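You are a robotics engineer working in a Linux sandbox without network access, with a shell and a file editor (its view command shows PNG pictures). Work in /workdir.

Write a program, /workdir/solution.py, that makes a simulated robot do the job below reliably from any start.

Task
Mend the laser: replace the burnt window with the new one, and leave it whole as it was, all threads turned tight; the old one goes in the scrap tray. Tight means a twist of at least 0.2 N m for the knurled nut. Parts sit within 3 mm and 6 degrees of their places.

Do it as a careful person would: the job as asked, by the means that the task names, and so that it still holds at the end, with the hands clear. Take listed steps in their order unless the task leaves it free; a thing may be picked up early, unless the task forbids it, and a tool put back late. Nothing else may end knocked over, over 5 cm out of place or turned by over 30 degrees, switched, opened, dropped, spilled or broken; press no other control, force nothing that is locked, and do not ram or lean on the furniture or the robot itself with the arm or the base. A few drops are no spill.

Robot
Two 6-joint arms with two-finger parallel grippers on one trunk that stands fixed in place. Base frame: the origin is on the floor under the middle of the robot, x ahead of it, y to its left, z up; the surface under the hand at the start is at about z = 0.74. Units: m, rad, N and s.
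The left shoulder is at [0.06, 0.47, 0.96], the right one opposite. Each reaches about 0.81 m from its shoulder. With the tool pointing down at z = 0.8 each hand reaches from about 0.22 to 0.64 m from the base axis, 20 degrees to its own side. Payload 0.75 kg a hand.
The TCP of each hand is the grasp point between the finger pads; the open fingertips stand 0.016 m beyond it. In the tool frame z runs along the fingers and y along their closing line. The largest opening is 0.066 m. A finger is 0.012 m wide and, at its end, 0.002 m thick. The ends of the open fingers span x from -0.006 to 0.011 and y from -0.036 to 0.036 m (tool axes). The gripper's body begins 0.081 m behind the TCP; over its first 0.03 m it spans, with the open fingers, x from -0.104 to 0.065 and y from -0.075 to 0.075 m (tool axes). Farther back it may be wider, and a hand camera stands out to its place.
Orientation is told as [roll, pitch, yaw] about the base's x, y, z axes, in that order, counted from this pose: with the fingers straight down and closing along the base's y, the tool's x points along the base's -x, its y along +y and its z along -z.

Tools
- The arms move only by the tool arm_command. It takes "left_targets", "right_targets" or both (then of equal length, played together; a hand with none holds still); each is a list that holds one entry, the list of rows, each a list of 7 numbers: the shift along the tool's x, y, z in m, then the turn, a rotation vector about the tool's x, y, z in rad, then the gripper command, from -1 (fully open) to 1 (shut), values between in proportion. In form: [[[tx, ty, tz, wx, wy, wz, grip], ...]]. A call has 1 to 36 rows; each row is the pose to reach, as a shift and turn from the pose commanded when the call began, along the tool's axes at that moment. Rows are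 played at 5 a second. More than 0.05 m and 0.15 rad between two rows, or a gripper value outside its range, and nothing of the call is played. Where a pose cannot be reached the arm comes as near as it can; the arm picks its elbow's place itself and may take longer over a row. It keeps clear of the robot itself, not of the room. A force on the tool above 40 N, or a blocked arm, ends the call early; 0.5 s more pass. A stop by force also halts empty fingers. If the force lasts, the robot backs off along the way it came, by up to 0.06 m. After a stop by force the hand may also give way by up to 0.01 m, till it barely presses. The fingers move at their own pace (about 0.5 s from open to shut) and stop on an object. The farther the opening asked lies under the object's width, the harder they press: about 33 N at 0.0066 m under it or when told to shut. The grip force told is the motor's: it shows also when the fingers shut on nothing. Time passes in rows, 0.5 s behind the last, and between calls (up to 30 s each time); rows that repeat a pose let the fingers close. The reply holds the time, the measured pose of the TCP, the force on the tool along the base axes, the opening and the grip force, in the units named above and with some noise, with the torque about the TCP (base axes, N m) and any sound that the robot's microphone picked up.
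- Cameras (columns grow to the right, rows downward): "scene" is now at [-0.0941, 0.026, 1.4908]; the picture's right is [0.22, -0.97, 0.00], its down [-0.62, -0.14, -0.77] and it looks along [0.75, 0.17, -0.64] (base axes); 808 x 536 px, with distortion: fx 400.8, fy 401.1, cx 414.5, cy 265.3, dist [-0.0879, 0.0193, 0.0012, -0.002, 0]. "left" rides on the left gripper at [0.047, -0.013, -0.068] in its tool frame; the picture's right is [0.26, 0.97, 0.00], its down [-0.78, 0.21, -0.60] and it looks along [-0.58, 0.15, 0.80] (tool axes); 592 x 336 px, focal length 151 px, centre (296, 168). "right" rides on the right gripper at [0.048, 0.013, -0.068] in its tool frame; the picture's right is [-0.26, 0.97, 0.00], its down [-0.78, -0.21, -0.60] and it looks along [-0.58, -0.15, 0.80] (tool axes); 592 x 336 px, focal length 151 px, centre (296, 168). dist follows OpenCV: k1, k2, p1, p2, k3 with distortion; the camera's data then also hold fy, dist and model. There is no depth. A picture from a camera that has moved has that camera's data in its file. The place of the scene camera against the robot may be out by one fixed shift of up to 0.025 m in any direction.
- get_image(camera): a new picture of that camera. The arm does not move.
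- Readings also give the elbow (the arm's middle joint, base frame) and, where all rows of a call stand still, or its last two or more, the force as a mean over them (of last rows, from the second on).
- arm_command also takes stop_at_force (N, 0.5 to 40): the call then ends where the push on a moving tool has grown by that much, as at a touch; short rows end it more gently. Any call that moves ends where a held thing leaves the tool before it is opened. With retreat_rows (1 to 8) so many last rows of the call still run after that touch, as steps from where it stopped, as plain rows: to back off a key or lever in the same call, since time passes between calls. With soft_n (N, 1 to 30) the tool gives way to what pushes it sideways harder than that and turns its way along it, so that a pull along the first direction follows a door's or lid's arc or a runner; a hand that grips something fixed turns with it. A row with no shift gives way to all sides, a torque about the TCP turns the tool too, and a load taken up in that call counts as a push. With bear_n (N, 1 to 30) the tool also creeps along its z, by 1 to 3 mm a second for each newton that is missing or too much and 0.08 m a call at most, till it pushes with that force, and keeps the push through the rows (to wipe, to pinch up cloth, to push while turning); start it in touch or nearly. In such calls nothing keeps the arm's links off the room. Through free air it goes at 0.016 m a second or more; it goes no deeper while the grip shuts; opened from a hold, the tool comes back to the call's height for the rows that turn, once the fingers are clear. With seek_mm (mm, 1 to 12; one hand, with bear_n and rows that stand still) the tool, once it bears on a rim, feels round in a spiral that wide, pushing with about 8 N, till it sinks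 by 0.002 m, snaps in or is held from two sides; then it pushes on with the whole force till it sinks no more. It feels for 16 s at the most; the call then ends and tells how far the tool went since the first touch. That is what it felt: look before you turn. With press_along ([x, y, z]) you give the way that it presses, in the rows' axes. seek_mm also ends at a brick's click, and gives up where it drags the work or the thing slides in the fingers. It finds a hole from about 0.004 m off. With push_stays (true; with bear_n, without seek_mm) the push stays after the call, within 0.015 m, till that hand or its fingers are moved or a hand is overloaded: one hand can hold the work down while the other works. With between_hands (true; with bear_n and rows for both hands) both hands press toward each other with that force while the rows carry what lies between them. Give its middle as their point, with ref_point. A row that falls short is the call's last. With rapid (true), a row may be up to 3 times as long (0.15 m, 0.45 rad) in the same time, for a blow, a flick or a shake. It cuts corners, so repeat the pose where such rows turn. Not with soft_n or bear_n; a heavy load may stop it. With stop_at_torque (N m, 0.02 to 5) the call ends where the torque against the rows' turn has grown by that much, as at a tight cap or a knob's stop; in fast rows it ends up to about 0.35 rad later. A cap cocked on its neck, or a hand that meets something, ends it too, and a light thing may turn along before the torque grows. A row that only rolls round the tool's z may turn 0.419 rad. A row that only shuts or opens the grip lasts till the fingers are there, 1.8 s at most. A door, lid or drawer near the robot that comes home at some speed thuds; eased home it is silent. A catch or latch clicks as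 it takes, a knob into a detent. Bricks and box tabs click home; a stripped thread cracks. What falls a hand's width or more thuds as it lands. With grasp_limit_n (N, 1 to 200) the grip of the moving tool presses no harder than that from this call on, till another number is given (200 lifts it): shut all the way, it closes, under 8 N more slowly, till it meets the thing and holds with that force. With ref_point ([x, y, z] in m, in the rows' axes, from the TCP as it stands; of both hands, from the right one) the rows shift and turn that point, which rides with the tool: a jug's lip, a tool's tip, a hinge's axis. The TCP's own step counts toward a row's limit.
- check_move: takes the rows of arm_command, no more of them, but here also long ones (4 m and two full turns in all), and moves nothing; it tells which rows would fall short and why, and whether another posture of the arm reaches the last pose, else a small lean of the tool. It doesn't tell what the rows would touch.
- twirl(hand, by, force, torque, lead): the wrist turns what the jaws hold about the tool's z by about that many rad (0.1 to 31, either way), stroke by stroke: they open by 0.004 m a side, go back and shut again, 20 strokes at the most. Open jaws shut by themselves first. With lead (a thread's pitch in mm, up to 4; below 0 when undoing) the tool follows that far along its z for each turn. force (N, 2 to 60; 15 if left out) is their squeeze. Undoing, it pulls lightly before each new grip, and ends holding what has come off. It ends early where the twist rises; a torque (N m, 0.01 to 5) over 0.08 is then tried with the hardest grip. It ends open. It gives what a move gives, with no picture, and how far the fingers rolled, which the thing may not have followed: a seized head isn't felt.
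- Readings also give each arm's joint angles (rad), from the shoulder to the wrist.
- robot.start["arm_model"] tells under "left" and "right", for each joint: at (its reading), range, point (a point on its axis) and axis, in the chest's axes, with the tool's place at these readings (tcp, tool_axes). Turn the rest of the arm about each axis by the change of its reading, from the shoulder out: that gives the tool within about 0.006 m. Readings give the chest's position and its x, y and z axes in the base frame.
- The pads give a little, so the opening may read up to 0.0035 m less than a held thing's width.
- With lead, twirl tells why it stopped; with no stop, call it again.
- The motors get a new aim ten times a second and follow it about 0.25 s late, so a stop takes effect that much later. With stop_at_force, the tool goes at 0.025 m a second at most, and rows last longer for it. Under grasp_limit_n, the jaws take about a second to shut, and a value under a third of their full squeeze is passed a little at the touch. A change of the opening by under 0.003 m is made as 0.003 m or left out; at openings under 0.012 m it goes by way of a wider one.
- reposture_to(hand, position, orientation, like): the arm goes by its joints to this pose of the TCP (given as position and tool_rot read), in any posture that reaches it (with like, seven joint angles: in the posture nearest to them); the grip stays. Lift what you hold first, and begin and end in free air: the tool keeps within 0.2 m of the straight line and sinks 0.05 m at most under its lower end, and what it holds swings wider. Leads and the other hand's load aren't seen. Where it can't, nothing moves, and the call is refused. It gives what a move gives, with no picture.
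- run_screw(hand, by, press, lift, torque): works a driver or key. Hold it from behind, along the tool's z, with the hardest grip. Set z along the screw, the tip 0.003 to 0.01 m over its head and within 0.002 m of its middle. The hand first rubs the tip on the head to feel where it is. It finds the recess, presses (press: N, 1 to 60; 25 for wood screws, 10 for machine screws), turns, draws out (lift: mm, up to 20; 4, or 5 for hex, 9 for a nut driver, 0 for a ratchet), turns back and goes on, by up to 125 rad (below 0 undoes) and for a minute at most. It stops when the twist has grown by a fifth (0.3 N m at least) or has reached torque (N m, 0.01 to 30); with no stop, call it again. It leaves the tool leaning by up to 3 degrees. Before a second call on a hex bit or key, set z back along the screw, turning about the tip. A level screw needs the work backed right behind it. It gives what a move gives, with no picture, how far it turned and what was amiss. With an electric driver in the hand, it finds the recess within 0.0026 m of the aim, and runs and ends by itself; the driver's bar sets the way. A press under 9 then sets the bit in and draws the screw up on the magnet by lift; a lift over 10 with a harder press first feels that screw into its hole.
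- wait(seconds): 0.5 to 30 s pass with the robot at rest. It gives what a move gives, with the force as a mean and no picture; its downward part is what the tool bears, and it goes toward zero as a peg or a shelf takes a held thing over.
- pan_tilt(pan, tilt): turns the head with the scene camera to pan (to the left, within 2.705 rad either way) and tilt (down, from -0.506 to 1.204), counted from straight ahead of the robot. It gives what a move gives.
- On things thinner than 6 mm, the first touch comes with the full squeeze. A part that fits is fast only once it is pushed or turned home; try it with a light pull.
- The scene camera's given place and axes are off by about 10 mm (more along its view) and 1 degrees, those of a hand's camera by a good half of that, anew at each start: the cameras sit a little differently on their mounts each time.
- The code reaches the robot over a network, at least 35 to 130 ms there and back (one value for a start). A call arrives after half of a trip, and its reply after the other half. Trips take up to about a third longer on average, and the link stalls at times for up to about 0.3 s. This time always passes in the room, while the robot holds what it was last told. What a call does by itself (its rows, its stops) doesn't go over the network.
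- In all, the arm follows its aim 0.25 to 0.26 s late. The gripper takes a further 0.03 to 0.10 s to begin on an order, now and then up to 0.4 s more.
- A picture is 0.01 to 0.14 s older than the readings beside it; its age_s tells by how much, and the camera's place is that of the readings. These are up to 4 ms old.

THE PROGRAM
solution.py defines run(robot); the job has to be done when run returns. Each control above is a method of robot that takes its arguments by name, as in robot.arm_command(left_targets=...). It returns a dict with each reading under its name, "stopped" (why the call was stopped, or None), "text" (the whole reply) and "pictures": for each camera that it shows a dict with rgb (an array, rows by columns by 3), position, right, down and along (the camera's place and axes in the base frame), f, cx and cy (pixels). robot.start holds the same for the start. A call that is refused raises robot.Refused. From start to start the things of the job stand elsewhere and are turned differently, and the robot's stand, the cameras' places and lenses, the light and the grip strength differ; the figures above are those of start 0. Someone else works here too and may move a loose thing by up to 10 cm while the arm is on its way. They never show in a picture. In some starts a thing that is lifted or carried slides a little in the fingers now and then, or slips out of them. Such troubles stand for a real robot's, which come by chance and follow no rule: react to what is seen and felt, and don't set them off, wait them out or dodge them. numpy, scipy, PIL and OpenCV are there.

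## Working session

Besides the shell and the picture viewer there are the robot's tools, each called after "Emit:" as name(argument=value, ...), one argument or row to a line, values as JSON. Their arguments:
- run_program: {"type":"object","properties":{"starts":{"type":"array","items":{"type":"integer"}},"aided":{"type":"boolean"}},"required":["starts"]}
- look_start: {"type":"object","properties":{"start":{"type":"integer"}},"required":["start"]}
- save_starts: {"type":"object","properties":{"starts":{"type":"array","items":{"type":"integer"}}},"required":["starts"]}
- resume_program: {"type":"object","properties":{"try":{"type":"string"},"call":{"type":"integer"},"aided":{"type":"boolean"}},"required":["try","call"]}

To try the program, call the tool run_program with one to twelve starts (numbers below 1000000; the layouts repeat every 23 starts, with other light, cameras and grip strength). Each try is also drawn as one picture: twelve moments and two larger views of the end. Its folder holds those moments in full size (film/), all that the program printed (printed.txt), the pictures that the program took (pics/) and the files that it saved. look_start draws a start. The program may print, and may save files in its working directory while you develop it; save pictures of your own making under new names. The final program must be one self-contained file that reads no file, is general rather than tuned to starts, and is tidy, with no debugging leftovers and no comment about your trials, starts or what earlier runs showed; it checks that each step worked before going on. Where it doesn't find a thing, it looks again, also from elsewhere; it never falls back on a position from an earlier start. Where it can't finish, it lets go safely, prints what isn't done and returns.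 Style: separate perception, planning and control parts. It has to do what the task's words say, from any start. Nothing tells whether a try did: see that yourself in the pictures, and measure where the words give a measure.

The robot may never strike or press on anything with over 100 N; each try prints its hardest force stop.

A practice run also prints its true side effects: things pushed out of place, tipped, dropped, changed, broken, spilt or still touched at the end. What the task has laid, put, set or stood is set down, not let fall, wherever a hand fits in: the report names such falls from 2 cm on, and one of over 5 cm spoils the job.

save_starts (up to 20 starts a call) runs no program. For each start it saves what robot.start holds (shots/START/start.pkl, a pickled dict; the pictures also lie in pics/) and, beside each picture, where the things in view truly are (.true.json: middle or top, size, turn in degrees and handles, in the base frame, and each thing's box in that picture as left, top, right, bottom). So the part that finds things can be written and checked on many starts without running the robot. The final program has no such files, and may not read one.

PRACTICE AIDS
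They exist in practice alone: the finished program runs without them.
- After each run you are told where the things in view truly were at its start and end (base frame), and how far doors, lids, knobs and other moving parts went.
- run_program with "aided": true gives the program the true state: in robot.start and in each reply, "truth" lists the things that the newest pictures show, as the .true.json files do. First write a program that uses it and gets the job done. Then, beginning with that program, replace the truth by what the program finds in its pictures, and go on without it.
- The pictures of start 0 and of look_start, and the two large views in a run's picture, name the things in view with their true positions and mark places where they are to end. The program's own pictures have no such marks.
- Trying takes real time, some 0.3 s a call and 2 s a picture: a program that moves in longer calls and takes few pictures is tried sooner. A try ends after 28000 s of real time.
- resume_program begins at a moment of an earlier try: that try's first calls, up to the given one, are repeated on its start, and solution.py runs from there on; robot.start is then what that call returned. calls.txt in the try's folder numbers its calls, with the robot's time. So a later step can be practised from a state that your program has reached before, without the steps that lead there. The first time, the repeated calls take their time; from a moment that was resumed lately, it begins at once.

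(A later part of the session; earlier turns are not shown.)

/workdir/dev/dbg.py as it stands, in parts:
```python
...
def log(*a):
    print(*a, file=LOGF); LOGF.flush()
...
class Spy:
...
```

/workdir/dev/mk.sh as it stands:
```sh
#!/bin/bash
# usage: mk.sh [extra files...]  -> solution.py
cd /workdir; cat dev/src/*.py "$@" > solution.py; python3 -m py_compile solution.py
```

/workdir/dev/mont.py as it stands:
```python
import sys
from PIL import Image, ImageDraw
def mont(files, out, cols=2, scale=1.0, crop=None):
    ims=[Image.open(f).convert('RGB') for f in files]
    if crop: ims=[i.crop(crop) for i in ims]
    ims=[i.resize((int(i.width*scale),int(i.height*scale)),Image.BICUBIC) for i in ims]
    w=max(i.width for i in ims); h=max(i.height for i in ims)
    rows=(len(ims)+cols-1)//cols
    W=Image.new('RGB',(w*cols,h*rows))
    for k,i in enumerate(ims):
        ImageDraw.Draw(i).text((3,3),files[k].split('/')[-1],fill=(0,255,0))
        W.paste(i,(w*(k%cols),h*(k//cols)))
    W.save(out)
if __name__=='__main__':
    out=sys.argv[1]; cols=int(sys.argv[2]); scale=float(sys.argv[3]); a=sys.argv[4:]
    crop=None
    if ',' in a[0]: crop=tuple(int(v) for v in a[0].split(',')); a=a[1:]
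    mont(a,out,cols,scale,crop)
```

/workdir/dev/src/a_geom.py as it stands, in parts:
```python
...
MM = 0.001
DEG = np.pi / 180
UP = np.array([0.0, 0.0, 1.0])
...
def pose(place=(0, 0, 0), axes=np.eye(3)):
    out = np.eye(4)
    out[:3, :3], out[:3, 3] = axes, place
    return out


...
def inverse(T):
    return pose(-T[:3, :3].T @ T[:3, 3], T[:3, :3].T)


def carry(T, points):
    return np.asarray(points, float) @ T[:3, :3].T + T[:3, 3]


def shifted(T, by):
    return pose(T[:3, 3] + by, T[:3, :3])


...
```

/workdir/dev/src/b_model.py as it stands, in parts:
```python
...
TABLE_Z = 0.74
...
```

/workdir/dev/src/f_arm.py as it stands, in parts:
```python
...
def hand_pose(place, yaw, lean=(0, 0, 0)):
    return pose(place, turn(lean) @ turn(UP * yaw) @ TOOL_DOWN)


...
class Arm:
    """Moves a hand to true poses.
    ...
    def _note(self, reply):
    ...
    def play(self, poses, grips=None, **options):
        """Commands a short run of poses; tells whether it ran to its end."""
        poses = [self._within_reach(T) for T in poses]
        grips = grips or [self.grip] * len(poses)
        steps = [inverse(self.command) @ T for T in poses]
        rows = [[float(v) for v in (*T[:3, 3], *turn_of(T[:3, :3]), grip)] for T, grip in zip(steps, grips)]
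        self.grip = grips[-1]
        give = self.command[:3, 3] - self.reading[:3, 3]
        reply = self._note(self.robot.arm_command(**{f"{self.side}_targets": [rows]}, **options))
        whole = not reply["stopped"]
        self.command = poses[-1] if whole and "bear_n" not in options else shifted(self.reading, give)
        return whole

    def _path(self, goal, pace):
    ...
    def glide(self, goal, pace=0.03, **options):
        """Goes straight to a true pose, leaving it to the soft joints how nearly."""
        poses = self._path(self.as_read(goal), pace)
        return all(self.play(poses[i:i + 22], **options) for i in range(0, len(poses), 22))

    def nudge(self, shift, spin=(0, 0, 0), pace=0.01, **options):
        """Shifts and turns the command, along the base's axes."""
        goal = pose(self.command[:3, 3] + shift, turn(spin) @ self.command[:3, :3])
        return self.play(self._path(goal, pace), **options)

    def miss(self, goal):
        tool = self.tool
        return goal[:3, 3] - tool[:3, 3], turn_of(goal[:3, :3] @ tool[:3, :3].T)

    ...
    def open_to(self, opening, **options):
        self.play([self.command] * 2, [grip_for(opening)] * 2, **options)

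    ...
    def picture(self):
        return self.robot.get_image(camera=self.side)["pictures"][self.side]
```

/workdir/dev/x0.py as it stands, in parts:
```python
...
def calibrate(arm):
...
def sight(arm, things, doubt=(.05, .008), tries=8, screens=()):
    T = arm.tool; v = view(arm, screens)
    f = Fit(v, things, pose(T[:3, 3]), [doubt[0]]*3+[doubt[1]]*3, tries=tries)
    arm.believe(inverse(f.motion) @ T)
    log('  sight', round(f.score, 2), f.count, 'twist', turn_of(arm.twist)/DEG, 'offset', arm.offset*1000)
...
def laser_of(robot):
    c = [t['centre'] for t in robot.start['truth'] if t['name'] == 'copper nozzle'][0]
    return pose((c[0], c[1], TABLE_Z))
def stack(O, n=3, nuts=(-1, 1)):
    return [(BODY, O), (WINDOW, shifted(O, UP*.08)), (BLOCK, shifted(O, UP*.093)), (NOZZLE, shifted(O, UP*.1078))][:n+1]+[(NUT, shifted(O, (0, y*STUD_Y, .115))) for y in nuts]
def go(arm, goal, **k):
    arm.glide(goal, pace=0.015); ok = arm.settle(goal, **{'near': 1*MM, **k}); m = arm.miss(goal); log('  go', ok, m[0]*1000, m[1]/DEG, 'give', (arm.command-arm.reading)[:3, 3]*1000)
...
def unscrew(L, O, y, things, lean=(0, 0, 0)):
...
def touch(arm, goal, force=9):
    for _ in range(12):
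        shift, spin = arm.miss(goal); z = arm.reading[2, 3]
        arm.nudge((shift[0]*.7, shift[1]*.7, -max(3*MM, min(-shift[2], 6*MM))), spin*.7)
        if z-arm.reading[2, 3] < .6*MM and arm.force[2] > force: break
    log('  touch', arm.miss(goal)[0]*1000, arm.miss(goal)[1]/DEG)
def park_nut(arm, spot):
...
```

```bash
cd /workdir; L=runs/012*/log.txt; n=$(grep -n unscrewed $L | cut -d: -f1); tail -n +$((n-4)) $L | grep -v image | cut -c1-250 | sed 's/ arm l / /; s/, (\[0.443, -0.038, 0.868\], -90.0, 0)//' | head -75
```

```text
#54 t100 1r [-0.   0.8 -5.1] g-0.15  p[441.2  56.6 881.7] r[  0.4   0.  148.7] F[ 15.7 -17.1  -0.7] T[-9.  4. -4.] w38.4 gf0.0  
#55 t102 9r [0. 0. 0.] g1.00  p[441.7  56.4 884. ] r[ -0.5  -0.5 -34.2] F[ 8.3 -7.9 -3.5] T[20.  2. -4.] w23.9 gf33.5  
#56 t104 2r [ -0.4  -0.1 -12. ] g1.00  p[440.4  58.6 889.2] r[ -0.5   0.4 -33.6] F[-0.3  0.3 -6.1] T[-17. -18.  -4.] w23.9 gf33.5  
#57 t105 5r [ -1.4  -0.5 -40. ] g1.00  p[441.4  56.6 935.3] r[ -0.5  -0.2 -33.8] F[-2.7  4.  -6.2] T[-21. -11.  -3.] w23.9 gf32.8  
unscrewed after 12
  find 0.74 48 change [ 0.  -0.2 -0. ] [0.2 0.3 5.5] spread [1.4 1.3 0.1] [0.9 0.6 1.1] at [442.8  58.3 913.5]
  in hand [-0.1  0.3 21.5]
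#59 t108 6r [157.6  30.8  14.2] g1.00  p[329.9 165.8 924.4] r[ -0.4   1.  -33.9] F[ 10.  -11.3  -0.6] T[23.  8. -4.] w24.3 gf32.8  
#60 t109 5r [  0.4   1.3 140. ] g1.00  p[331.  163.7 800.8] r[ -1.   -1.  -33.7] F[ 0.6 -2.   3.9] T[17. 11. -4.] w24.3 gf33.0  
#61 t110 2r [ 0.1  0.2 18. ] g1.00  p[330.5 164.  781. ] r[ -1.   -1.  -33.7] F[ 1.2 -1.6  4.2] T[20. 14. -1.] w24.3 gf32.7  
#62 t111 1r [4.  2.6 7.2] g1.00  p[328.1 168.3 772.5] r[ -0.5  -0.3 -33.8] F[ 0.7 -0.4  3.5] T[ 6. 16.  1.] w24.3 gf33.2  
  go True [0.5 0.  1.3] [0.1 0.1 0. ] give [-1.4  4.4 -5.9]
#63 t112 1r [-0.3  0.2  6. ] g1.00  p[326.9 169.8 766. ] r[ -0.4   0.2 -33.9] F[-2.5  2.4  4.3] T[18. 22.  2.] w24.3 gf33.4  
#64 t113 1r [-1.6 -0.2  4.2] g1.00  p[326.2 170.8 761.4] r[ -0.3   0.6 -33.8] F[-7.1  5.4  4.3] T[15. 17. -1.] w24.3 gf32.7  
#65 t114 1r [-2.4 -0.5  3. ] g1.00  p[328.2 168.6 760.2] r[ -0.7  -0.2 -33.9] F[-6.5  7.3  9.2] T[29. 24. -3.] w24.3 gf33.1  
#66 t114 1r [-0.3  0.   3. ] g1.00  p[328.8 167.5 760.3] r[ -0.7  -0.5 -33.9] F[-5.5  6.7 14.4] T[31. 25. -4.] w24.3 gf33.2  
  touch [-0.2  0.8  1.5] [0.4 0.2 0.1]
#67 t115 1r [-0. -0. -5.] g1.00  p[328.8 167.5 760.4] r[ -0.8  -0.5 -33.8] F[-4.4  4.2  5.9] T[-13. -16.  -3.] w24.3 gf33.1  
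#68 t117 2r [0. 0. 0.] g-0.36  p[329.6 167.4 760.2] r[ -0.8  -0.7 -33.9] F[ 4.1 -3.1 -0.4] T[13. 24.  0.] w45.2 gf0.0  
#69 t119 6r [ -0.1  -0.1 -50. ] g-0.36  p[325.5 173.2 793.9] r[  0.1   1.6 -33.9] F[ 0.4  0.5 -7.4] T[-23. -12.  -1.] w45.2 gf0.0  
  find 0.66 66 change [-0.  0.  0.] [ 0.2 -0.1 -2. ] spread [0.6 0.6 0.1] [0.9 0.5 1.8] at [330.2 169.9 738. ]
[([0.329, 0.169, 0.753], 45.0, 0)]
#71 t121 8r [ 0.4 -1.8 12.1] g-0.36  p[328.5 167.5 792.8] r[ -0.1  -0.9 -89. ] F[ 2.8 -2.2 -1.4] T[ -4. -10.  -4.] w45.2 gf0.0  
  go True [0.4 1.  0.5] [ 0.1 -0.3 -0.4] give [0.4 1.  0.5]
  find 0.74 65 change [ 0. -0. -0.] [-1.1 -0.8  0.4] spread [0.6 0.6 0.1] [0.4 0.8 1.5] at [329.1 169.1 738.4]
[([0.329, 0.169, 0.753], 45.0, 0)]
#73 t122 2r [-0.4 -1.2 27.6] g-0.36  p[329.9 164.5 772.5] r[  0.5  -1.5 -89.2] F[ 1.3 -1.7  5.6] T[17. 15. -5.] w45.2 gf0.0  
#74 t123 1r [ 3.3 -2.   6.7] g-0.36  p[327.9 166.5 765.4] r[  0.3  -1.4 -89.4] F[ 1.8 -1.3  4.2] T[13. 13.  4.] w45.2 gf0.1  
#75 t124 1r [ 1.2 -0.  -0.3] g-0.36  p[327.1 168.5 764.7] r[  0.2  -0.8 -89.5] F[-1.5  3.1  3.1] T[-21. -14.   2.] w45.2 gf0.0  
#76 t125 1r [-0.8  0.7 -1. ] g-0.36  p[325.8 170.  764.2] r[ -0.2  -0.3 -89.5] F[-6.9  9.4  3.1] T[-25. -15.   1.] w45.2 gf0.2  
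#77 t126 1r [-2.3  2.  -1.5] g-0.36  p[327.4 168.1 765. ] r[ -0.3  -0.5 -89.5] F[-5.4  4.7  4.4] T[22. 15. -3.] w45.2 gf0.0  
  go True [ 0.5 -0.4  0.7] [-0.3 -0.4  0.1] give [ 1.2  0.8 -3.3]
  find 0.69 69 change [-0. -0. -0.] [ 0.4 -0.3  0.6] spread [0.5 0.6 0.1] [0.4 0.7 1. ] at [329.4 168.8 739. ]
[([0.329, 0.169, 0.753], 45.0, 0)]
#79 t127 2r [0. 0. 0.] g1.00  p[327.7 168.  765.2] r[ -0.2  -0.4 -89.5] F[-7.5  7.5  2.7] T[-16. -22.   1.] w23.9 gf32.8  
#80 t129 4r [ -0.1  -0.  -30. ] g1.00  p[323.7 173.1 779.4] r[ -1.3   0.9 -89.5] F[ 1.1 -1.7 -9.5] T[-23. -14.   3.] w23.9 gf32.8  
  find 0.67 42 change [ 0.2  0.3 -0. ] [-0.3  0.1  0.5] spread [1.3 1.5 0.1] [0.7 0.9 1.1] at [324.7 174.5 753.7]
[-0.7  0.4 25.4] [([0.324, 0.174, 0.768], 45.0, 2)]
#82 t131 6r [  -0.4   -0.2 -150. ] g1.00  p[326.2 170.2 928.3] r[ -1.4   1.  -89.6] F[ 1.6 -1.2 -6.3] T[-20. -10.  -1.] w23.9 gf33.3  
#83 t133 8r [-93.3 101.4  10.1] g1.00  p[428.8  77.8 934.5] r[ -1.   -0.6 -34.3] F[-14.7  15.   -3.7] T[-10. -20.  -3.] w23.9 gf32.7  
#84 t134 2r [-19.3 -10.9  15.3] g1.00  p[441.4  58.2 919.5] r[ -1.1  -0.6 -34.1] F[-16.5  17.9  -4.3] T[-16. -20.  -2.] w23.9 gf32.6  
#85 t135 1r [-0.4 -1.5  2.8] g1.00  p[439.7  55.6 917. ] r[ -0.7  -0.5 -33.7] F[-14.2  17.8  -2.6] T[ 4.  9. -5.] w23.9 gf32.8  
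#86 t136 1r [-0.4  1.6  0.3] g1.00  p[440.   55.4 916.5] r[ -0.7  -0.4 -33.7] F[-10.8  12.1  -1.9] T[10. 18. -7.] w23.9 gf32.9  
#87 t136 1r [-0.1  1.6 -0.2] g1.00  p[442.2  56.3 915.4] r[ -0.2  -0.8 -33.7] F[ 4.9 -4.8  3.3] T[17. 24.  0.] w23.9 gf33.6  
#88 t137 1r [ 1.2 -0.3 -1.3] g1.00  p[441.   55.9 914.3] r[ -0.4  -0.6 -33.7] F[-1.7  1.1 -0.1] T[ -8. -12.  -1.] w23.9 gf32.9  
#89 t138 1r [ 0.5  0.6 -2.4] g1.00  p[440.3  56.4 913.3] r[ -0.6  -0.4 -33.6] F[ 7.7 -8.4  1.9] T[ 5. -5.  3.] w23.9 gf33.4  
#90 t139 1r [-0.4  0.6 -3.4] g1.00  p[440.5  58.6 913. ] r[ -0.8   0.2 -33.6] F[-6.   5.9 -4.3] T[ -8. -16.   5.] w23.9 gf32.9  
#91 t140 1r [-1.5 -1.4 -3.6] g1.00  p[441.8  58.  914. ] r[ -0.6  -0.3 -34. ] F[ 6.3 -6.4  0.4] T[17. 17. -1.] w23.9 gf33.2  
#92 t141 1r [-0.1 -1.6 -2.7] g1.00  p[440.9  57.1 914.7] r[ -0.6  -0.3 -34. ] F[-7.4  8.9 -5.2] T[-23. -15.  -2.] w23.9 gf33.3  
  go False [ 0.1 -0.4  2. ] [-0.2 -0.3  0.2] give [ 0.8 -1.2 12.5]
  sight 0.81 610 twist [ 0.9 -0.3 -0.6] offset [ 1.2  0.6 -1.5]
[([0.442, 0.058, 0.903], 101.0, 0)] [443.   57.7 887.8]
#94 t142 2r [ 2.4  1.1 27.2] g1.00  p[441.   56.1 902.9] r[ -0.8  -0.6 -33.8] F[ 4.1 -4.6  4.5] T[21. 12. -3.] w23.9 gf32.8  
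#95 t143 1r [0.8 1.2 3. ] g1.00  p[441.   57.2 900. ] r[ -1.3  -0.2 -33.8] F[ 4.6 -4.3  3.2] T[26. 10.  0.] w23.9 gf33.3  
  go True [-0.   0.3 -0.1] [ 0.3 -0.3  0.1] give [-0.1  1.6 -3. ]
  sight 0.79 579 twist [ 0.7 -0.3 -0.5] offset [ 0.9  1.3 -1.4]
[([0.442, 0.058, 0.888], 101.0, 1)] [442.6  58.2 873.2]
#97 t144 1r [-1.4 -1.5 -0.9] g1.00  p[441.1  57.1 899.9] r[ -1.2   0.1 -33.8] F[-15.7  18.3  -3. ] T[-25. -17.  -3.] w23.9 gf33.2  
#98 t145 1r [-0.3 -0.2  2.1] g1.00  p[442.2  55.9 899.5] r[ -0.7  -0.5 -33.9] F[ 3.9 -4.7  3.6] T[11. 24. -3.] w23.9 gf32.8  
#99 t146 1r [1.3 0.2 1.7] g1.00  p[440.8  56.5 894.8] r[ -0.6  -0.2 -33.9] F[ 5.  -5.1  3.9] T[16. 20. -4.] w23.9 gf33.6  
#100 t147 1r [-0.2  0.5 -3. ] g1.00  p[439.4  57.2 894.9] r[ -0.6   0.3 -33.9] F[-13.7  13.9  -3.9] T[-16. -26.   1.] w23.9 gf33.0  
#101 t148 1r [-1.8  0.7 -2.9] g1.00  p[441.5  56.4 900.3] r[ -0.9  -0.2 -33.8] F[-15.   15.6  -4. ] T[-10. -21.   6.] w23.9 gf33.4  
#102 t148 1r [0.4 0.2 2.5] g1.00  p[442.3  55.6 900.1] r[ -1.   -0.5 -33.8] F[ 3.3 -4.5  3.3] T[17. 21.  2.] w23.9 gf33.1  
#103 t149 1r [1.5 0.4 2.2] g1.00  p[441.5  56.4 896.1] r[ -0.9  -0.2 -33.8] F[-2.3  3.2 -0.1] T[-25. -13.   4.] w23.9 gf33.1  
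#104 t150 1r [ 0.4  0.2 -1.7] g1.00  p[441.4  57.8 894.4] r[ -0.6   0.  -33.8] F[ 6.9 -7.3  2.5] T[ 3. 12. -1.] w23.9 gf32.9  
#105 t151 1r [-0.5 -0.9 -3.4] g1.00  p[440.6  58.2 896.4] r[ -0.5   0.3 -33.9] F[-11.3  13.9  -4.8] T[-25. -14.  -3.] w23.9 gf32.5  
  go False [ 0.7 -1.4  1.4] [-0.5 -0.2  0.1] give [ 0.6 -0.2  4.1]
#106 t152 1r [-0.9 -0.5  6. ] g1.00  p[440.7  55.4 896.2] r[ -0.8  -0.3 -33.9] F[ 2.1 -3.4  3.7] T[24. 18.  1.] w23.9 gf33.2  
#107 t152 1r [0.3 1.1 6. ] g1.00  p[440.6  55.7 891. ] r[ -0.9  -0.4 -33.8] F[ 12.6 -14.4  11.1] T[27. 17.  4.] w23.9 gf33.0  
#108 t153 1r [0.1 0.9 3.2] g1.00  p[440.6  55.8 891. ] r[ -1.   -0.5 -33.9] F[ 7.7 -8.5 10.1] T[38. 20.  7.] w23.9 gf32.7  
  touch [ 0.7  1.  -3.2] [0.4 0.2 0.1]
[([0.442, 0.057, 0.879], 101.0, 1)]
#110 t157 17r [0.  0.  0.5] g1.00 {'stop_at_torque': 0.15} p[441.9  57.2 887.6] r[  0.9   0.5 149.1] F[-14.9  14.3  -1.8] T[-19. -30.   0.] w23.9 gf32.6  
0 [([0.443, 0.058, 0.876], -76.0, 0)]
#112 t158 1r [ 0.  0. -4.] g1.00  p[441.6  57.4 889.3] r[  0.9   0.4 148.9] F[-14.4  14.8  -3.4] T[-26. -18.   3.] w23.9 gf33.8  
```

```bash
cd /workdir; L=runs/012*/log.txt; sed -n '/^#112/,$p' $L | grep -v image | grep -v ' 1r ' | cut -c1-300 | sed "s/ arm l / /; s/, (\[0.443, -0.038, 0.868\], -90.0, 0)//; s/{'stop_at_torque': 0.15}//" | grep -v 'g-0.15' | tail -52
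```

```text
#114 t166 17r [0.  0.  0.5] g1.00  p[443.   56.4 889.3] r[  1.    0.7 149.1] F[ 4.9 -6.3  4.1] T[ -3. -10.   7.] w24.3 gf33.5  
1 [([0.443, 0.058, 0.873], 106.0, 0)]
#117 t174 17r [0.  0.  0.5] g1.00  p[442.5  56.8 887.3] r[  0.9   0.5 149. ] F[ 10.2 -12.6   8. ] T[16. 29.  5.] w24.3 gf33.2  
2 [([0.443, 0.058, 0.873], -71.0, 0)]
#120 t182 17r [0.  0.  0.5] g1.00  p[442.6  56.3 884.9] r[  0.8   0.3 148.9] F[  9.3 -11.2   5.2] T[35. 12.  3.] w24.3 gf33.1  
3 [([0.443, 0.058, 0.872], 111.0, 0)]
#125 t192 17r [0.  0.  0.5] g1.00  p[443.4  55.9 886.5] r[  0.6   0.4 149. ] F[ 0.2  0.1 -0.3] T[30. -2.  8.] w24.3 gf32.9  
4 [([0.443, 0.058, 0.872], -67.0, 0)]
#128 t200 17r [0.  0.  0.5] g1.00  p[442.1  56.8 887.8] r[  0.5   0.  149.4] F[ 1.7 -2.3  0.2] T[33. 12.  5.] w24.7 gf33.1  
5 [([0.443, 0.058, 0.871], 115.0, 0)]
#134 t210 17r [0.  0.  0.5] g1.00  p[443.   56.6 880.6] r[  0.9   0.7 148.9] F[-0.1 -0.9 -3.2] T[-16. -36.   4.] w24.3 gf33.0  
6 [([0.443, 0.058, 0.871], -62.0, 0)]
#138 t219 17r [0.  0.  0.5] g1.00  p[442.4  56.6 887.8] r[  0.9   0.5 149.4] F[-4.8  5.6 -0.2] T[ -2. -31.   2.] w24.7 gf32.7  
7 [([0.443, 0.058, 0.87], 120.0, 0)]
#144 t230 17r [0.  0.  0.5] g1.00  p[442.4  56.6 887.2] r[  0.6   0.4 149.1] F[ 1.4 -2.   1.2] T[-16. -15.   3.] w24.7 gf33.1  
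8 [([0.443, 0.058, 0.87], -57.0, 0)]
#149 t238 17r [0.  0.  0.5] g1.00  p[441.9  57.2 882.4] r[  0.7   0.3 149.5] F[-14.5  16.7  -1.2] T[-32. -27.   4.] w24.3 gf33.1  
9 [([0.443, 0.058, 0.869], 126.0, 0)]
#153 t248 17r [0.  0.  0.5] g1.00  p[442.9  56.2 884.9] r[  0.8   0.4 149.6] F[ 7.2 -7.1  3.9] T[28. 18.  6.] w24.3 gf33.0  
10 [([0.443, 0.058, 0.869], -51.0, 0)]
#156 t255 17r [0.  0.  0.5] g1.00  p[443.   56.2 882.3] r[  0.7   0.3 149.1] F[ 0.1 -0.3 -1.1] T[1. 5. 5.] w23.9 gf32.7  
11 [([0.443, 0.058, 0.868], 132.0, 0)]
#159 t263 17r [0.  0.  0.5] g1.00  p[443.5  56.1 880.6] r[  0.7   0.6 149.8] F[ 9.3 -8.7 -0.6] T[31. 18.  4.] w23.9 gf32.6  
12 [([0.443, 0.058, 0.868], -45.0, 0)]
#162 t270 17r [0.  0.  0.5] g1.00  p[441.8  57.8 879.6] r[ -0.3  -0.2 -82.7] F[-8.4 10.  -0.1] T[-24.   1. -15.] w24.3 gf32.9 stopped in row 7 (left hand): the torque grew by the amount asked; the commanded pose is now the measured one 
13 [([0.443, 0.058, 0.868], -94.0, 0)]
#164 t272 2r [0. 0. 0.] g1.00  p[442.   57.9 879.5] r[ -0.3  -0.3 -83.5] F[-0.6 -0.7 -0.1] T[-20. -39.  26.] w24.3 gf33.1  
0 [([0.443, 0.058, 0.868], -95.0, 0)] lag [-0.   0.1  2.1]
#166 t273 2r [0. 0. 0.] g1.00  p[442.   57.9 879.5] r[ -0.3  -0.3 -86.1] F[-4.5  5.  -0.3] T[-20. -28.  29.] w24.3 gf32.9  
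1 [([0.443, 0.058, 0.868], -97.0, 0)] lag [-0.   0.1  2.3]
#168 t274 2r [0. 0. 0.] g1.00  p[441.9  57.9 879.6] r[ -0.3  -0.3 -88.9] F[-16.9  16.6  -6.3] T[-31. -55.  33.] w24.3 gf33.3  
2 [([0.443, 0.058, 0.868], -100.0, 0)] lag [-0.   0.1  2.3]
#170 t275 2r [0. 0. 0.] g1.00  p[442.   57.9 879.6] r[ -0.3  -0.3 -91.8] F[-6.7  6.4 -3.5] T[-13. -33.  40.] w24.3 gf32.7  
3 [([0.443, 0.058, 0.868], -103.0, 0)] lag [-0.   0.   2.3]
#172 t276 2r [0. 0. 0.] g1.00  p[442.1  57.9 879.5] r[ -0.3  -0.3 -94.5] F[-4.3  3.4  0. ] T[-3. -6. 40.] w24.3 gf32.3  
4 [([0.443, 0.058, 0.868], -106.0, 0)] lag [-0.1  0.   2.5]
#174 t277 2r [0. 0. 0.] g1.00  p[442.1  57.9 879.5] r[ -0.3  -0.3 -97. ] F[-15.   16.   -0.1] T[-32. -44.  47.] w24.3 gf32.9  
5 [([0.443, 0.058, 0.868], -108.0, 0)] lag [-0.1 -0.   2.9]
#176 t278 2r [0. 0. 0.] g1.00  p[442.2  57.9 879.5] r[ -0.3  -0.3 -99.7] F[-4.   3.2  0.8] T[ -3. -16.  52.] w24.3 gf32.8  
6 [([0.443, 0.058, 0.868], -111.0, 0)] lag [-0.1 -0.   3. ]
#178 t280 2r [0. 0. 0.] g1.00  p[442.2  57.9 879.6] r[  -0.3   -0.3 -102.3] F[-16.9  16.9  -2.7] T[-31. -38.  57.] w24.3 gf33.7  
7 [([0.443, 0.058, 0.868], -113.0, 0)] lag [-0.1 -0.   3.3]
#180 t281 2r [0. 0. 0.] g1.00  p[442.5  58.  879.3] r[  -0.2   -0.3 -104.8] F[ 14.5 -15.7   7.6] T[21. 38. 66.] w24.3 gf32.9  
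8 [([0.443, 0.058, 0.868], -116.0, 0)] lag [-0.1 -0.   3.7]
#182 t282 2r [0. 0. 0.] g1.00  p[442.4  58.2 879.5] r[  -0.2   -0.3 -108.1] F[-12.2  13.6  -0.4] T[-10. -16.  53.] w23.9 gf32.6  
9 [([0.443, 0.058, 0.868], -118.0, 0)] lag [-0.  -0.   3.2]
#184 t283 2r [0. 0. 0.] g1.00  p[442.6  58.7 879.5] r[  -0.3   -0.3 -111. ] F[-6.3  6.   0.8] T[17. -9. 55.] w24.3 gf33.2  
10 [([0.443, 0.058, 0.868], -118.0, 0)] lag [-0.1 -0.   3.2]
#186 t284 2r [0. 0. 0.] g1.00  p[443.   59.  879.3] r[  -0.2   -0.2 -113.5] F[ 10.6 -12.2   4.5] T[-14. -11.  55.] w24.3 gf32.9  
11 [([0.443, 0.058, 0.868], -119.0, 0)] lag [-0.  -0.2  3.6]
```

```bash
cd /workdir
python3 - <<'E'
p='dev/src/f_arm.py'; s=open(p).read()
s=s.replace('''        give = self.command[:3, 3] - self.reading[:3, 3]
        reply = self._note(self.robot.arm_command(**{f"{self.side}_targets": [rows]}, **options))
        whole = not reply["stopped"]
        self.command = poses[-1] if whole and "bear_n" not in options else shifted(self.reading, give)
        return whole
''','''        reply = self._note(self.robot.arm_command(**{f"{self.side}_targets": [rows]}, **options))
        self.command = self.reading if "now the measured one" in reply["text"] else poses[-1]
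        return not reply["stopped"]
''')
open(p,'w').write(s)
E
cat >> dev/x0.py <<'E'
def dump(robot, *arms):
    open(f'state{robot.n}.py', 'w').write('STATE='+repr([{k: np.array(getattr(a, k)).tolist() for k in 'mount twist offset command grip'.split()} for a in arms])+'\n')
def restore(robot):
    arms = Arm(robot, 'left'), Arm(robot, 'right')
    for a, s in zip(arms, STATE):
        for k, v in s.items(): setattr(a, k, np.array(v) if k != 'grip' else v)
    return arms
E
cat > dev/x1.py <<'E'
def run(robot):
    robot = Spy(robot)
    L, R = Arm(robot, 'left'), Arm(robot, 'right')
    O = laser_of(robot)
    R.glide(hand_pose((0.30, -0.36, 1.0), 0))
    calibrate(L); calibrate(R)
    robot.pan_tilt(pan=0.0, tilt=0.82)
    unscrew(L, O, 1, stack(O))
    N = park_nut(L, (0.33, 0.40, TABLE_Z))
    L.glide(hand_pose((0.30, 0.36, 1.0), 0))
    unscrew(R, O, -1, stack(O, 3, (-1,)))
    N = park_nut(R, (0.31, -0.36, TABLE_Z))
    R.glide(hand_pose((0.30, -0.36, 1.0), 0))
    L.open_to(.066)
    L.glide(hand_pose(carry(O, (-.04, .06, .17)), 0, (0, 0, 0))); sight(L, stack(O, 3, ()))
    L.glide(hand_pose(carry(O, (0, .03, .17)), -h, (-.25, 0, 0))); sight(L, stack(O, 3, ()))
    L.nudge((0,0,0))
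    dump(robot, L, R)
E
dev/mk.sh dev/dbg.py dev/x0.py dev/x1.py
```

```text
(no output)
```

Emit:
run_program(
  starts=[0],
  aided=true,
)

```text
start 0: the program ran to its end; ended at 263 s after 157 calls; force stops 0; side effects: none; picture: runs/013_start0/film.png
truly, at the start (base frame, m): new window middle [0.55, -0.143, 0.746], turned 44.0 degrees; air jet block middle [0.443, 0.01, 0.84], turned -90.0 degrees; copper nozzle middle [0.443, 0.01, 0.865], turned -90.0 degrees; knurled nut middle [0.443, 0.058, 0.868], turned -90.0 degrees; knurled nut middle [0.443, -0.038, 0.868], turned -90.0 degrees; burnt window middle [0.443, 0.01, 0.826], turned -90.0 degrees; scrap tray top [0.448, 0.28, 0.744], turned -90.0 degrees; clean pad middle [0.428, -0.24, 0.742], turned -90.0 degrees; scrap tray middle [0.448, 0.28, 0.755], turned -90.0 degrees
truly, at the end (base frame, m): new window middle [0.55, -0.143, 0.746], turned 44.0 degrees; air jet block middle [0.443, 0.01, 0.84], turned -90.0 degrees; copper nozzle middle [0.443, 0.01, 0.865], turned -90.0 degrees; knurled nut middle [0.329, 0.399, 0.753], turned 47.0 degrees; knurled nut middle [0.317, -0.421, 0.753], turned -76.0 degrees; burnt window middle [0.443, 0.01, 0.826], turned -90.0 degrees; scrap tray top [0.448, 0.28, 0.744], turned -90.0 degrees; clean pad middle [0.428, -0.24, 0.742], turned -90.0 degrees; scrap tray middle [0.448, 0.28, 0.755], turned -90.0 degrees; leaflet middle [0.751, 0.091, 0.873], turned -86.0 degrees
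```

```bash
cd /workdir; D=$(ls -d runs/013*); grep -v '^#' $D/log.txt | cut -c1-200; ls $D; python3 dev/mont.py pics/a.png 1 3 120,40,500,300 $(ls $D/pics/*left.png | tail -2)
```

```text
mount 0.9899904577154269 [ 52.  -15.  -71.2]
mount 0.967404135049834 [ 42.7   9.4 -66.2]
  sight 0.88 805 twist [ 0.6 -0.1 -0.8] offset [ 1.8  1.1 -1. ]
  go True [-0.2  0.1 -1. ] [ 0.1 -0.2 -0.1] give [-0.4 -0.4 -4. ]
  sight 0.86 625 twist [ 0.9 -0.1 -0.7] offset [ 1.1  0.9 -0.6]
  go True [-0.1  0.3 -0.5] [ 0.3 -0.  -0.1] give [ 0.4  2.8 -7.4]
unscrewed after 12
  find 0.77 49 change [ 0.2 -0.1 -0. ] [ 1.5 -0.8  1.5] spread [1.4 1.3 0.1] [0.9 0.6 1.1] at [445.4  56.1 916.6]
  in hand [-1.6  0.2 25.5]
  go True [0.5 1.5 0.4] [-0.  -0.   0.1] give [-1.2  6.3 -4.4]
  touch [-0.5 -0.4  1.8] [0.4 0.1 0.1]
  sight 0.8 708 twist [ 1.  -2.  -1.2] offset [-0.7  5.5 -0.2]
  go True [-0.2  0.4 -0.4] [-0.   0.1  0.2] give [-1.1  0.3 -4.4]
  sight 0.65 622 twist [ 0.9 -2.2 -1.4] offset [-2.3  5.2 -1.4]
  go True [-0.5 -0.6 -0.6] [-0.1  0.1 -0.2] give [-0.7 -1.4 -8. ]
unscrewed after 12
  find 0.67 48 change [-0.  -0.1  0. ] [ 1.2  0.6 -3.1] spread [1.4 1.4 0.1] [0.8 0.6 1.1] at [444.5 -36.7 899.1]
  in hand [ 0.9  0.2 30.1]
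  go False [ -1.8 -28.4  -0.2] [2.7 1.4 1.8] give [-137.8 -498.9   14.6]
  touch [ -1.2   3.3 -11.3] [ 6.9  2.1 -1.2]
  sight 0.82 510 twist [ 0.6 -0.3 -0.8] offset [ 1.7  0.8 -1.4]
  sight 0.86 517 twist [ 0.7 -0.2 -0.9] offset [ 1.4  0.3 -1.6]
calls.txt
film
film.png
log.txt
pics
pics.pkl
printed.txt
solution.py
state157.py
```

View /workdir/pics/a.png

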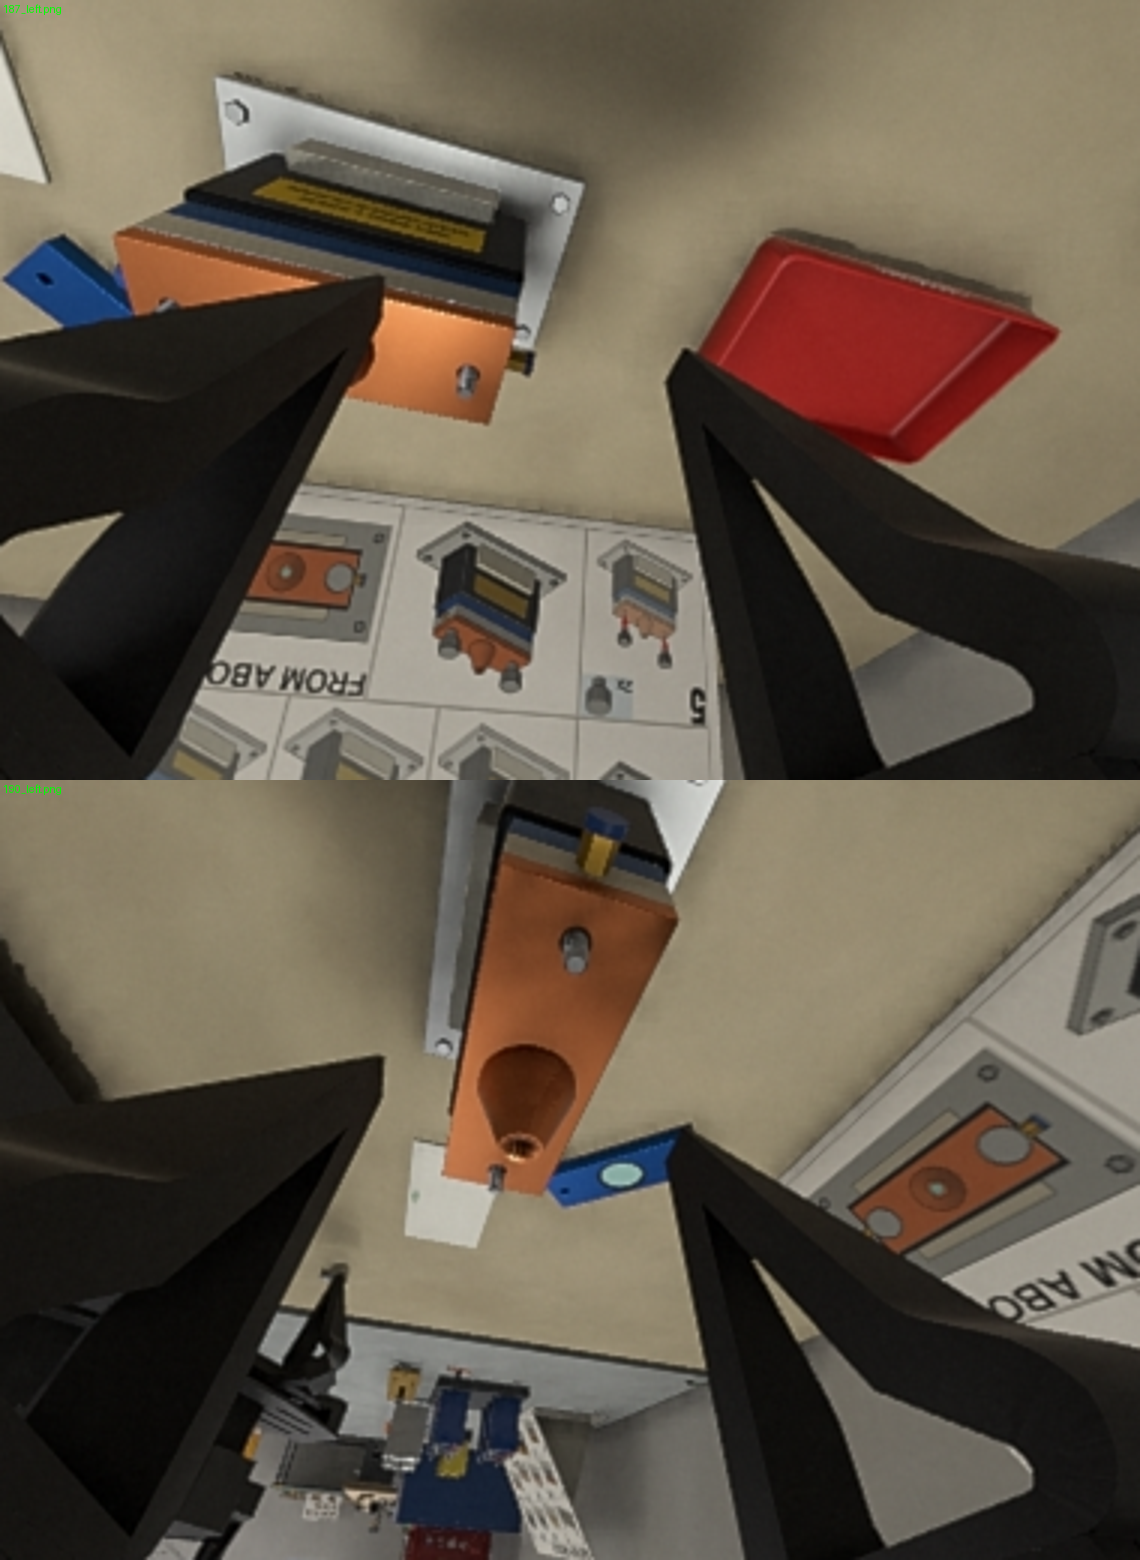

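```bash
cd /workdir; D=$(ls -d runs/013*); n=$(grep -n 'in hand' $D/log.txt | tail -1| cut -d: -f1); tail -n +$((n+1)) $D/log.txt | head -5 | cut -c1-600
```

```text
#125 t226 arm r 12r [-278.3  210.8   -1.6] g1.00  p[ 349.8 -262.9  936.6] r[  -0.7   -2.1 -150.1] F[ 9.7  7.9 -0.9] T[-17.  31.  -3.] w24.7 gf33.2  ['right hand out of reach, approached as far as the arm can: row 9 (row 9: joint 6 at its end (1 is at the shoulder); short by 0.021 m and 0.017 rad)']
#126 t228 arm r 5r [  3.6   1.4 139.9] g1.00  p[ 354.2 -261.3  809.1] r[  -0.6   -0.2 -150.1] F[1.2 2.9 4.8] T[-17.  30.  -4.] w24.7 gf33.3  
#127 t229 arm r 2r [ 0.5  0.2 18. ] g1.00  p[ 355.  -261.4  789.6] r[  -0.5   -0.2 -150.1] F[1.5 2.2 4.6] T[-22.  29.  -1.] w24.7 gf32.9  
#128 t230 arm r 12r [-90.6  67.9   7.7] g1.00  p[ 342.2 -279.5  777.7] r[   0.2   -2.  -150.5] F[ 7.1  5.8 -5.7] T[-15.  31.  -8.] w24.7 gf33.2  ['right hand out of reach, approached as far as the arm can: row 3 (row 3: joint 6 at its end (1 is at the shoulder); short by 0.011 m and 0.017 rad)']
#129 t231 arm r 10r [-71.3  58.   -3. ] g1.00  p[ 334.  -295.2  777.1] r[   0.8   -2.2 -150.6] F[ 8.1  6.8 -7.1] T[-21.  33. -11.] w24.7 gf33.0  ['right hand out of reach, approached as far as the arm can: row 3 (row 3: joint 6 at its end (1 is at the shoulder); short by 0.011 m and 0.017 rad)']
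```

```bash
cd /workdir; cp runs/013_start0/state157.py dev/st.py; cat >> dev/x0.py <<'E'
def at_tip(p, yaw, lean):
    return hand_pose(p, yaw, lean) @ pose((-.0035, 0, -.016))
def lower_by(arm, goal, near=1*MM):
    "approach from above, never reversing z"
    for _ in range(14):
        shift, spin = arm.miss(goal)
        if shift[2] > -near and np.linalg.norm(shift[:2]) < 1.2*MM: break
        arm.nudge((shift[0]*.7, shift[1]*.7, max(min(shift[2]*.6, 0), -.008)), spin*.7)
    m = arm.miss(goal); log('  lower', m[0]*1000, m[1]/DEG, 'give', (arm.command-arm.reading)[:3, 3]*1000)
def plates(robot):
    log('   ', [(t['name'][:4], (np.array(t['centre'])*1000).round().tolist(), t['yaw'], t['tilt']) for t in robot.truth if t['name'] in ('copper nozzle', 'air jet block', 'burnt window', 'new window')])
E
cat > dev/x1.py <<'E'
def run(robot):
    robot = Spy(robot); L, R = restore(robot); O = pose((.443, .01, .74)); lean = (-.25, 0, 0)
    g = at_tip(carry(O, (0, 0, .099)), -h, lean)
    L.open_to(.058)
    go(L, shifted(g, UP*.02), near=2*MM); sight(L, stack(O, 3, ()), (.015, .003), 3)
    lower_by(L, g); L.picture()
    L.open_to(0); L.picture(); plates(robot)
    G = inverse(L.tool) @ shifted(O, UP*.093)
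    for k in range(5):
        shift, spin = L.miss(g); L.nudge((shift[0]*.7, shift[1]*.7, .012), spin*.7); L.picture(); plates(robot)
    spot = pose((.31, .2, .74)); goal = spot @ inverse(G)
    L.glide(shifted(goal, UP*.14)); L.picture(); plates(robot)
    L.glide(shifted(goal, UP*.03)); go(L, shifted(goal, UP*.012), near=3*MM); touch(L, goal); L.nudge(UP*.005); L.open_to(.06); L.nudge(UP*.06); L.picture(); plates(robot)
    L.glide(shifted(g, (-.01, .02, .08)))
    go(L, shifted(g, UP*.02), near=2*MM); sight(L, stack(O, 1, ()), (.015, .003), 3)
    L.nudge((0, 0, 0)); dump(robot, L, R); robot.get_image(camera='scene')
E
dev/mk.sh dev/dbg.py dev/x0.py dev/st.py dev/x1.py
```

```text
(no output)
```

Emit:
resume_program(
  try="runs/013_start0",
  call=157,
  aided=true,
)

```text
start 0: the program ran to its end; ended at 321 s after 61 calls; force stops 24, the hardest at 56 N; side effects: none; picture: runs/014_start0/film.png
truly, at the start (base frame, m): new window middle [0.55, -0.143, 0.746], turned 44.0 degrees; air jet block middle [0.443, 0.01, 0.84], turned -90.0 degrees; copper nozzle middle [0.443, 0.01, 0.865], turned -90.0 degrees; knurled nut middle [0.443, 0.058, 0.868], turned -90.0 degrees; knurled nut middle [0.443, -0.038, 0.868], turned -90.0 degrees; burnt window middle [0.443, 0.01, 0.826], turned -90.0 degrees; scrap tray top [0.448, 0.28, 0.744], turned -90.0 degrees; clean pad middle [0.428, -0.24, 0.742], turned -90.0 degrees; scrap tray middle [0.448, 0.28, 0.755], turned -90.0 degrees
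truly, at the end (base frame, m): new window middle [0.55, -0.143, 0.746], turned 44.0 degrees; air jet block middle [0.444, 0.011, 0.84], turned -90.0 degrees; copper nozzle middle [0.442, 0.011, 0.865], turned -90.0 degrees; knurled nut middle [0.329, 0.399, 0.753], turned 47.0 degrees; knurled nut middle [0.317, -0.421, 0.753], turned -76.0 degrees; burnt window middle [0.443, 0.01, 0.826], turned -90.0 degrees; scrap tray top [0.448, 0.28, 0.744], turned -90.0 degrees; clean pad middle [0.428, -0.24, 0.742], turned -90.0 degrees; scrap tray middle [0.448, 0.28, 0.755], turned -90.0 degrees; leaflet middle [0.751, 0.091, 0.873], turned -86.0 degrees
```

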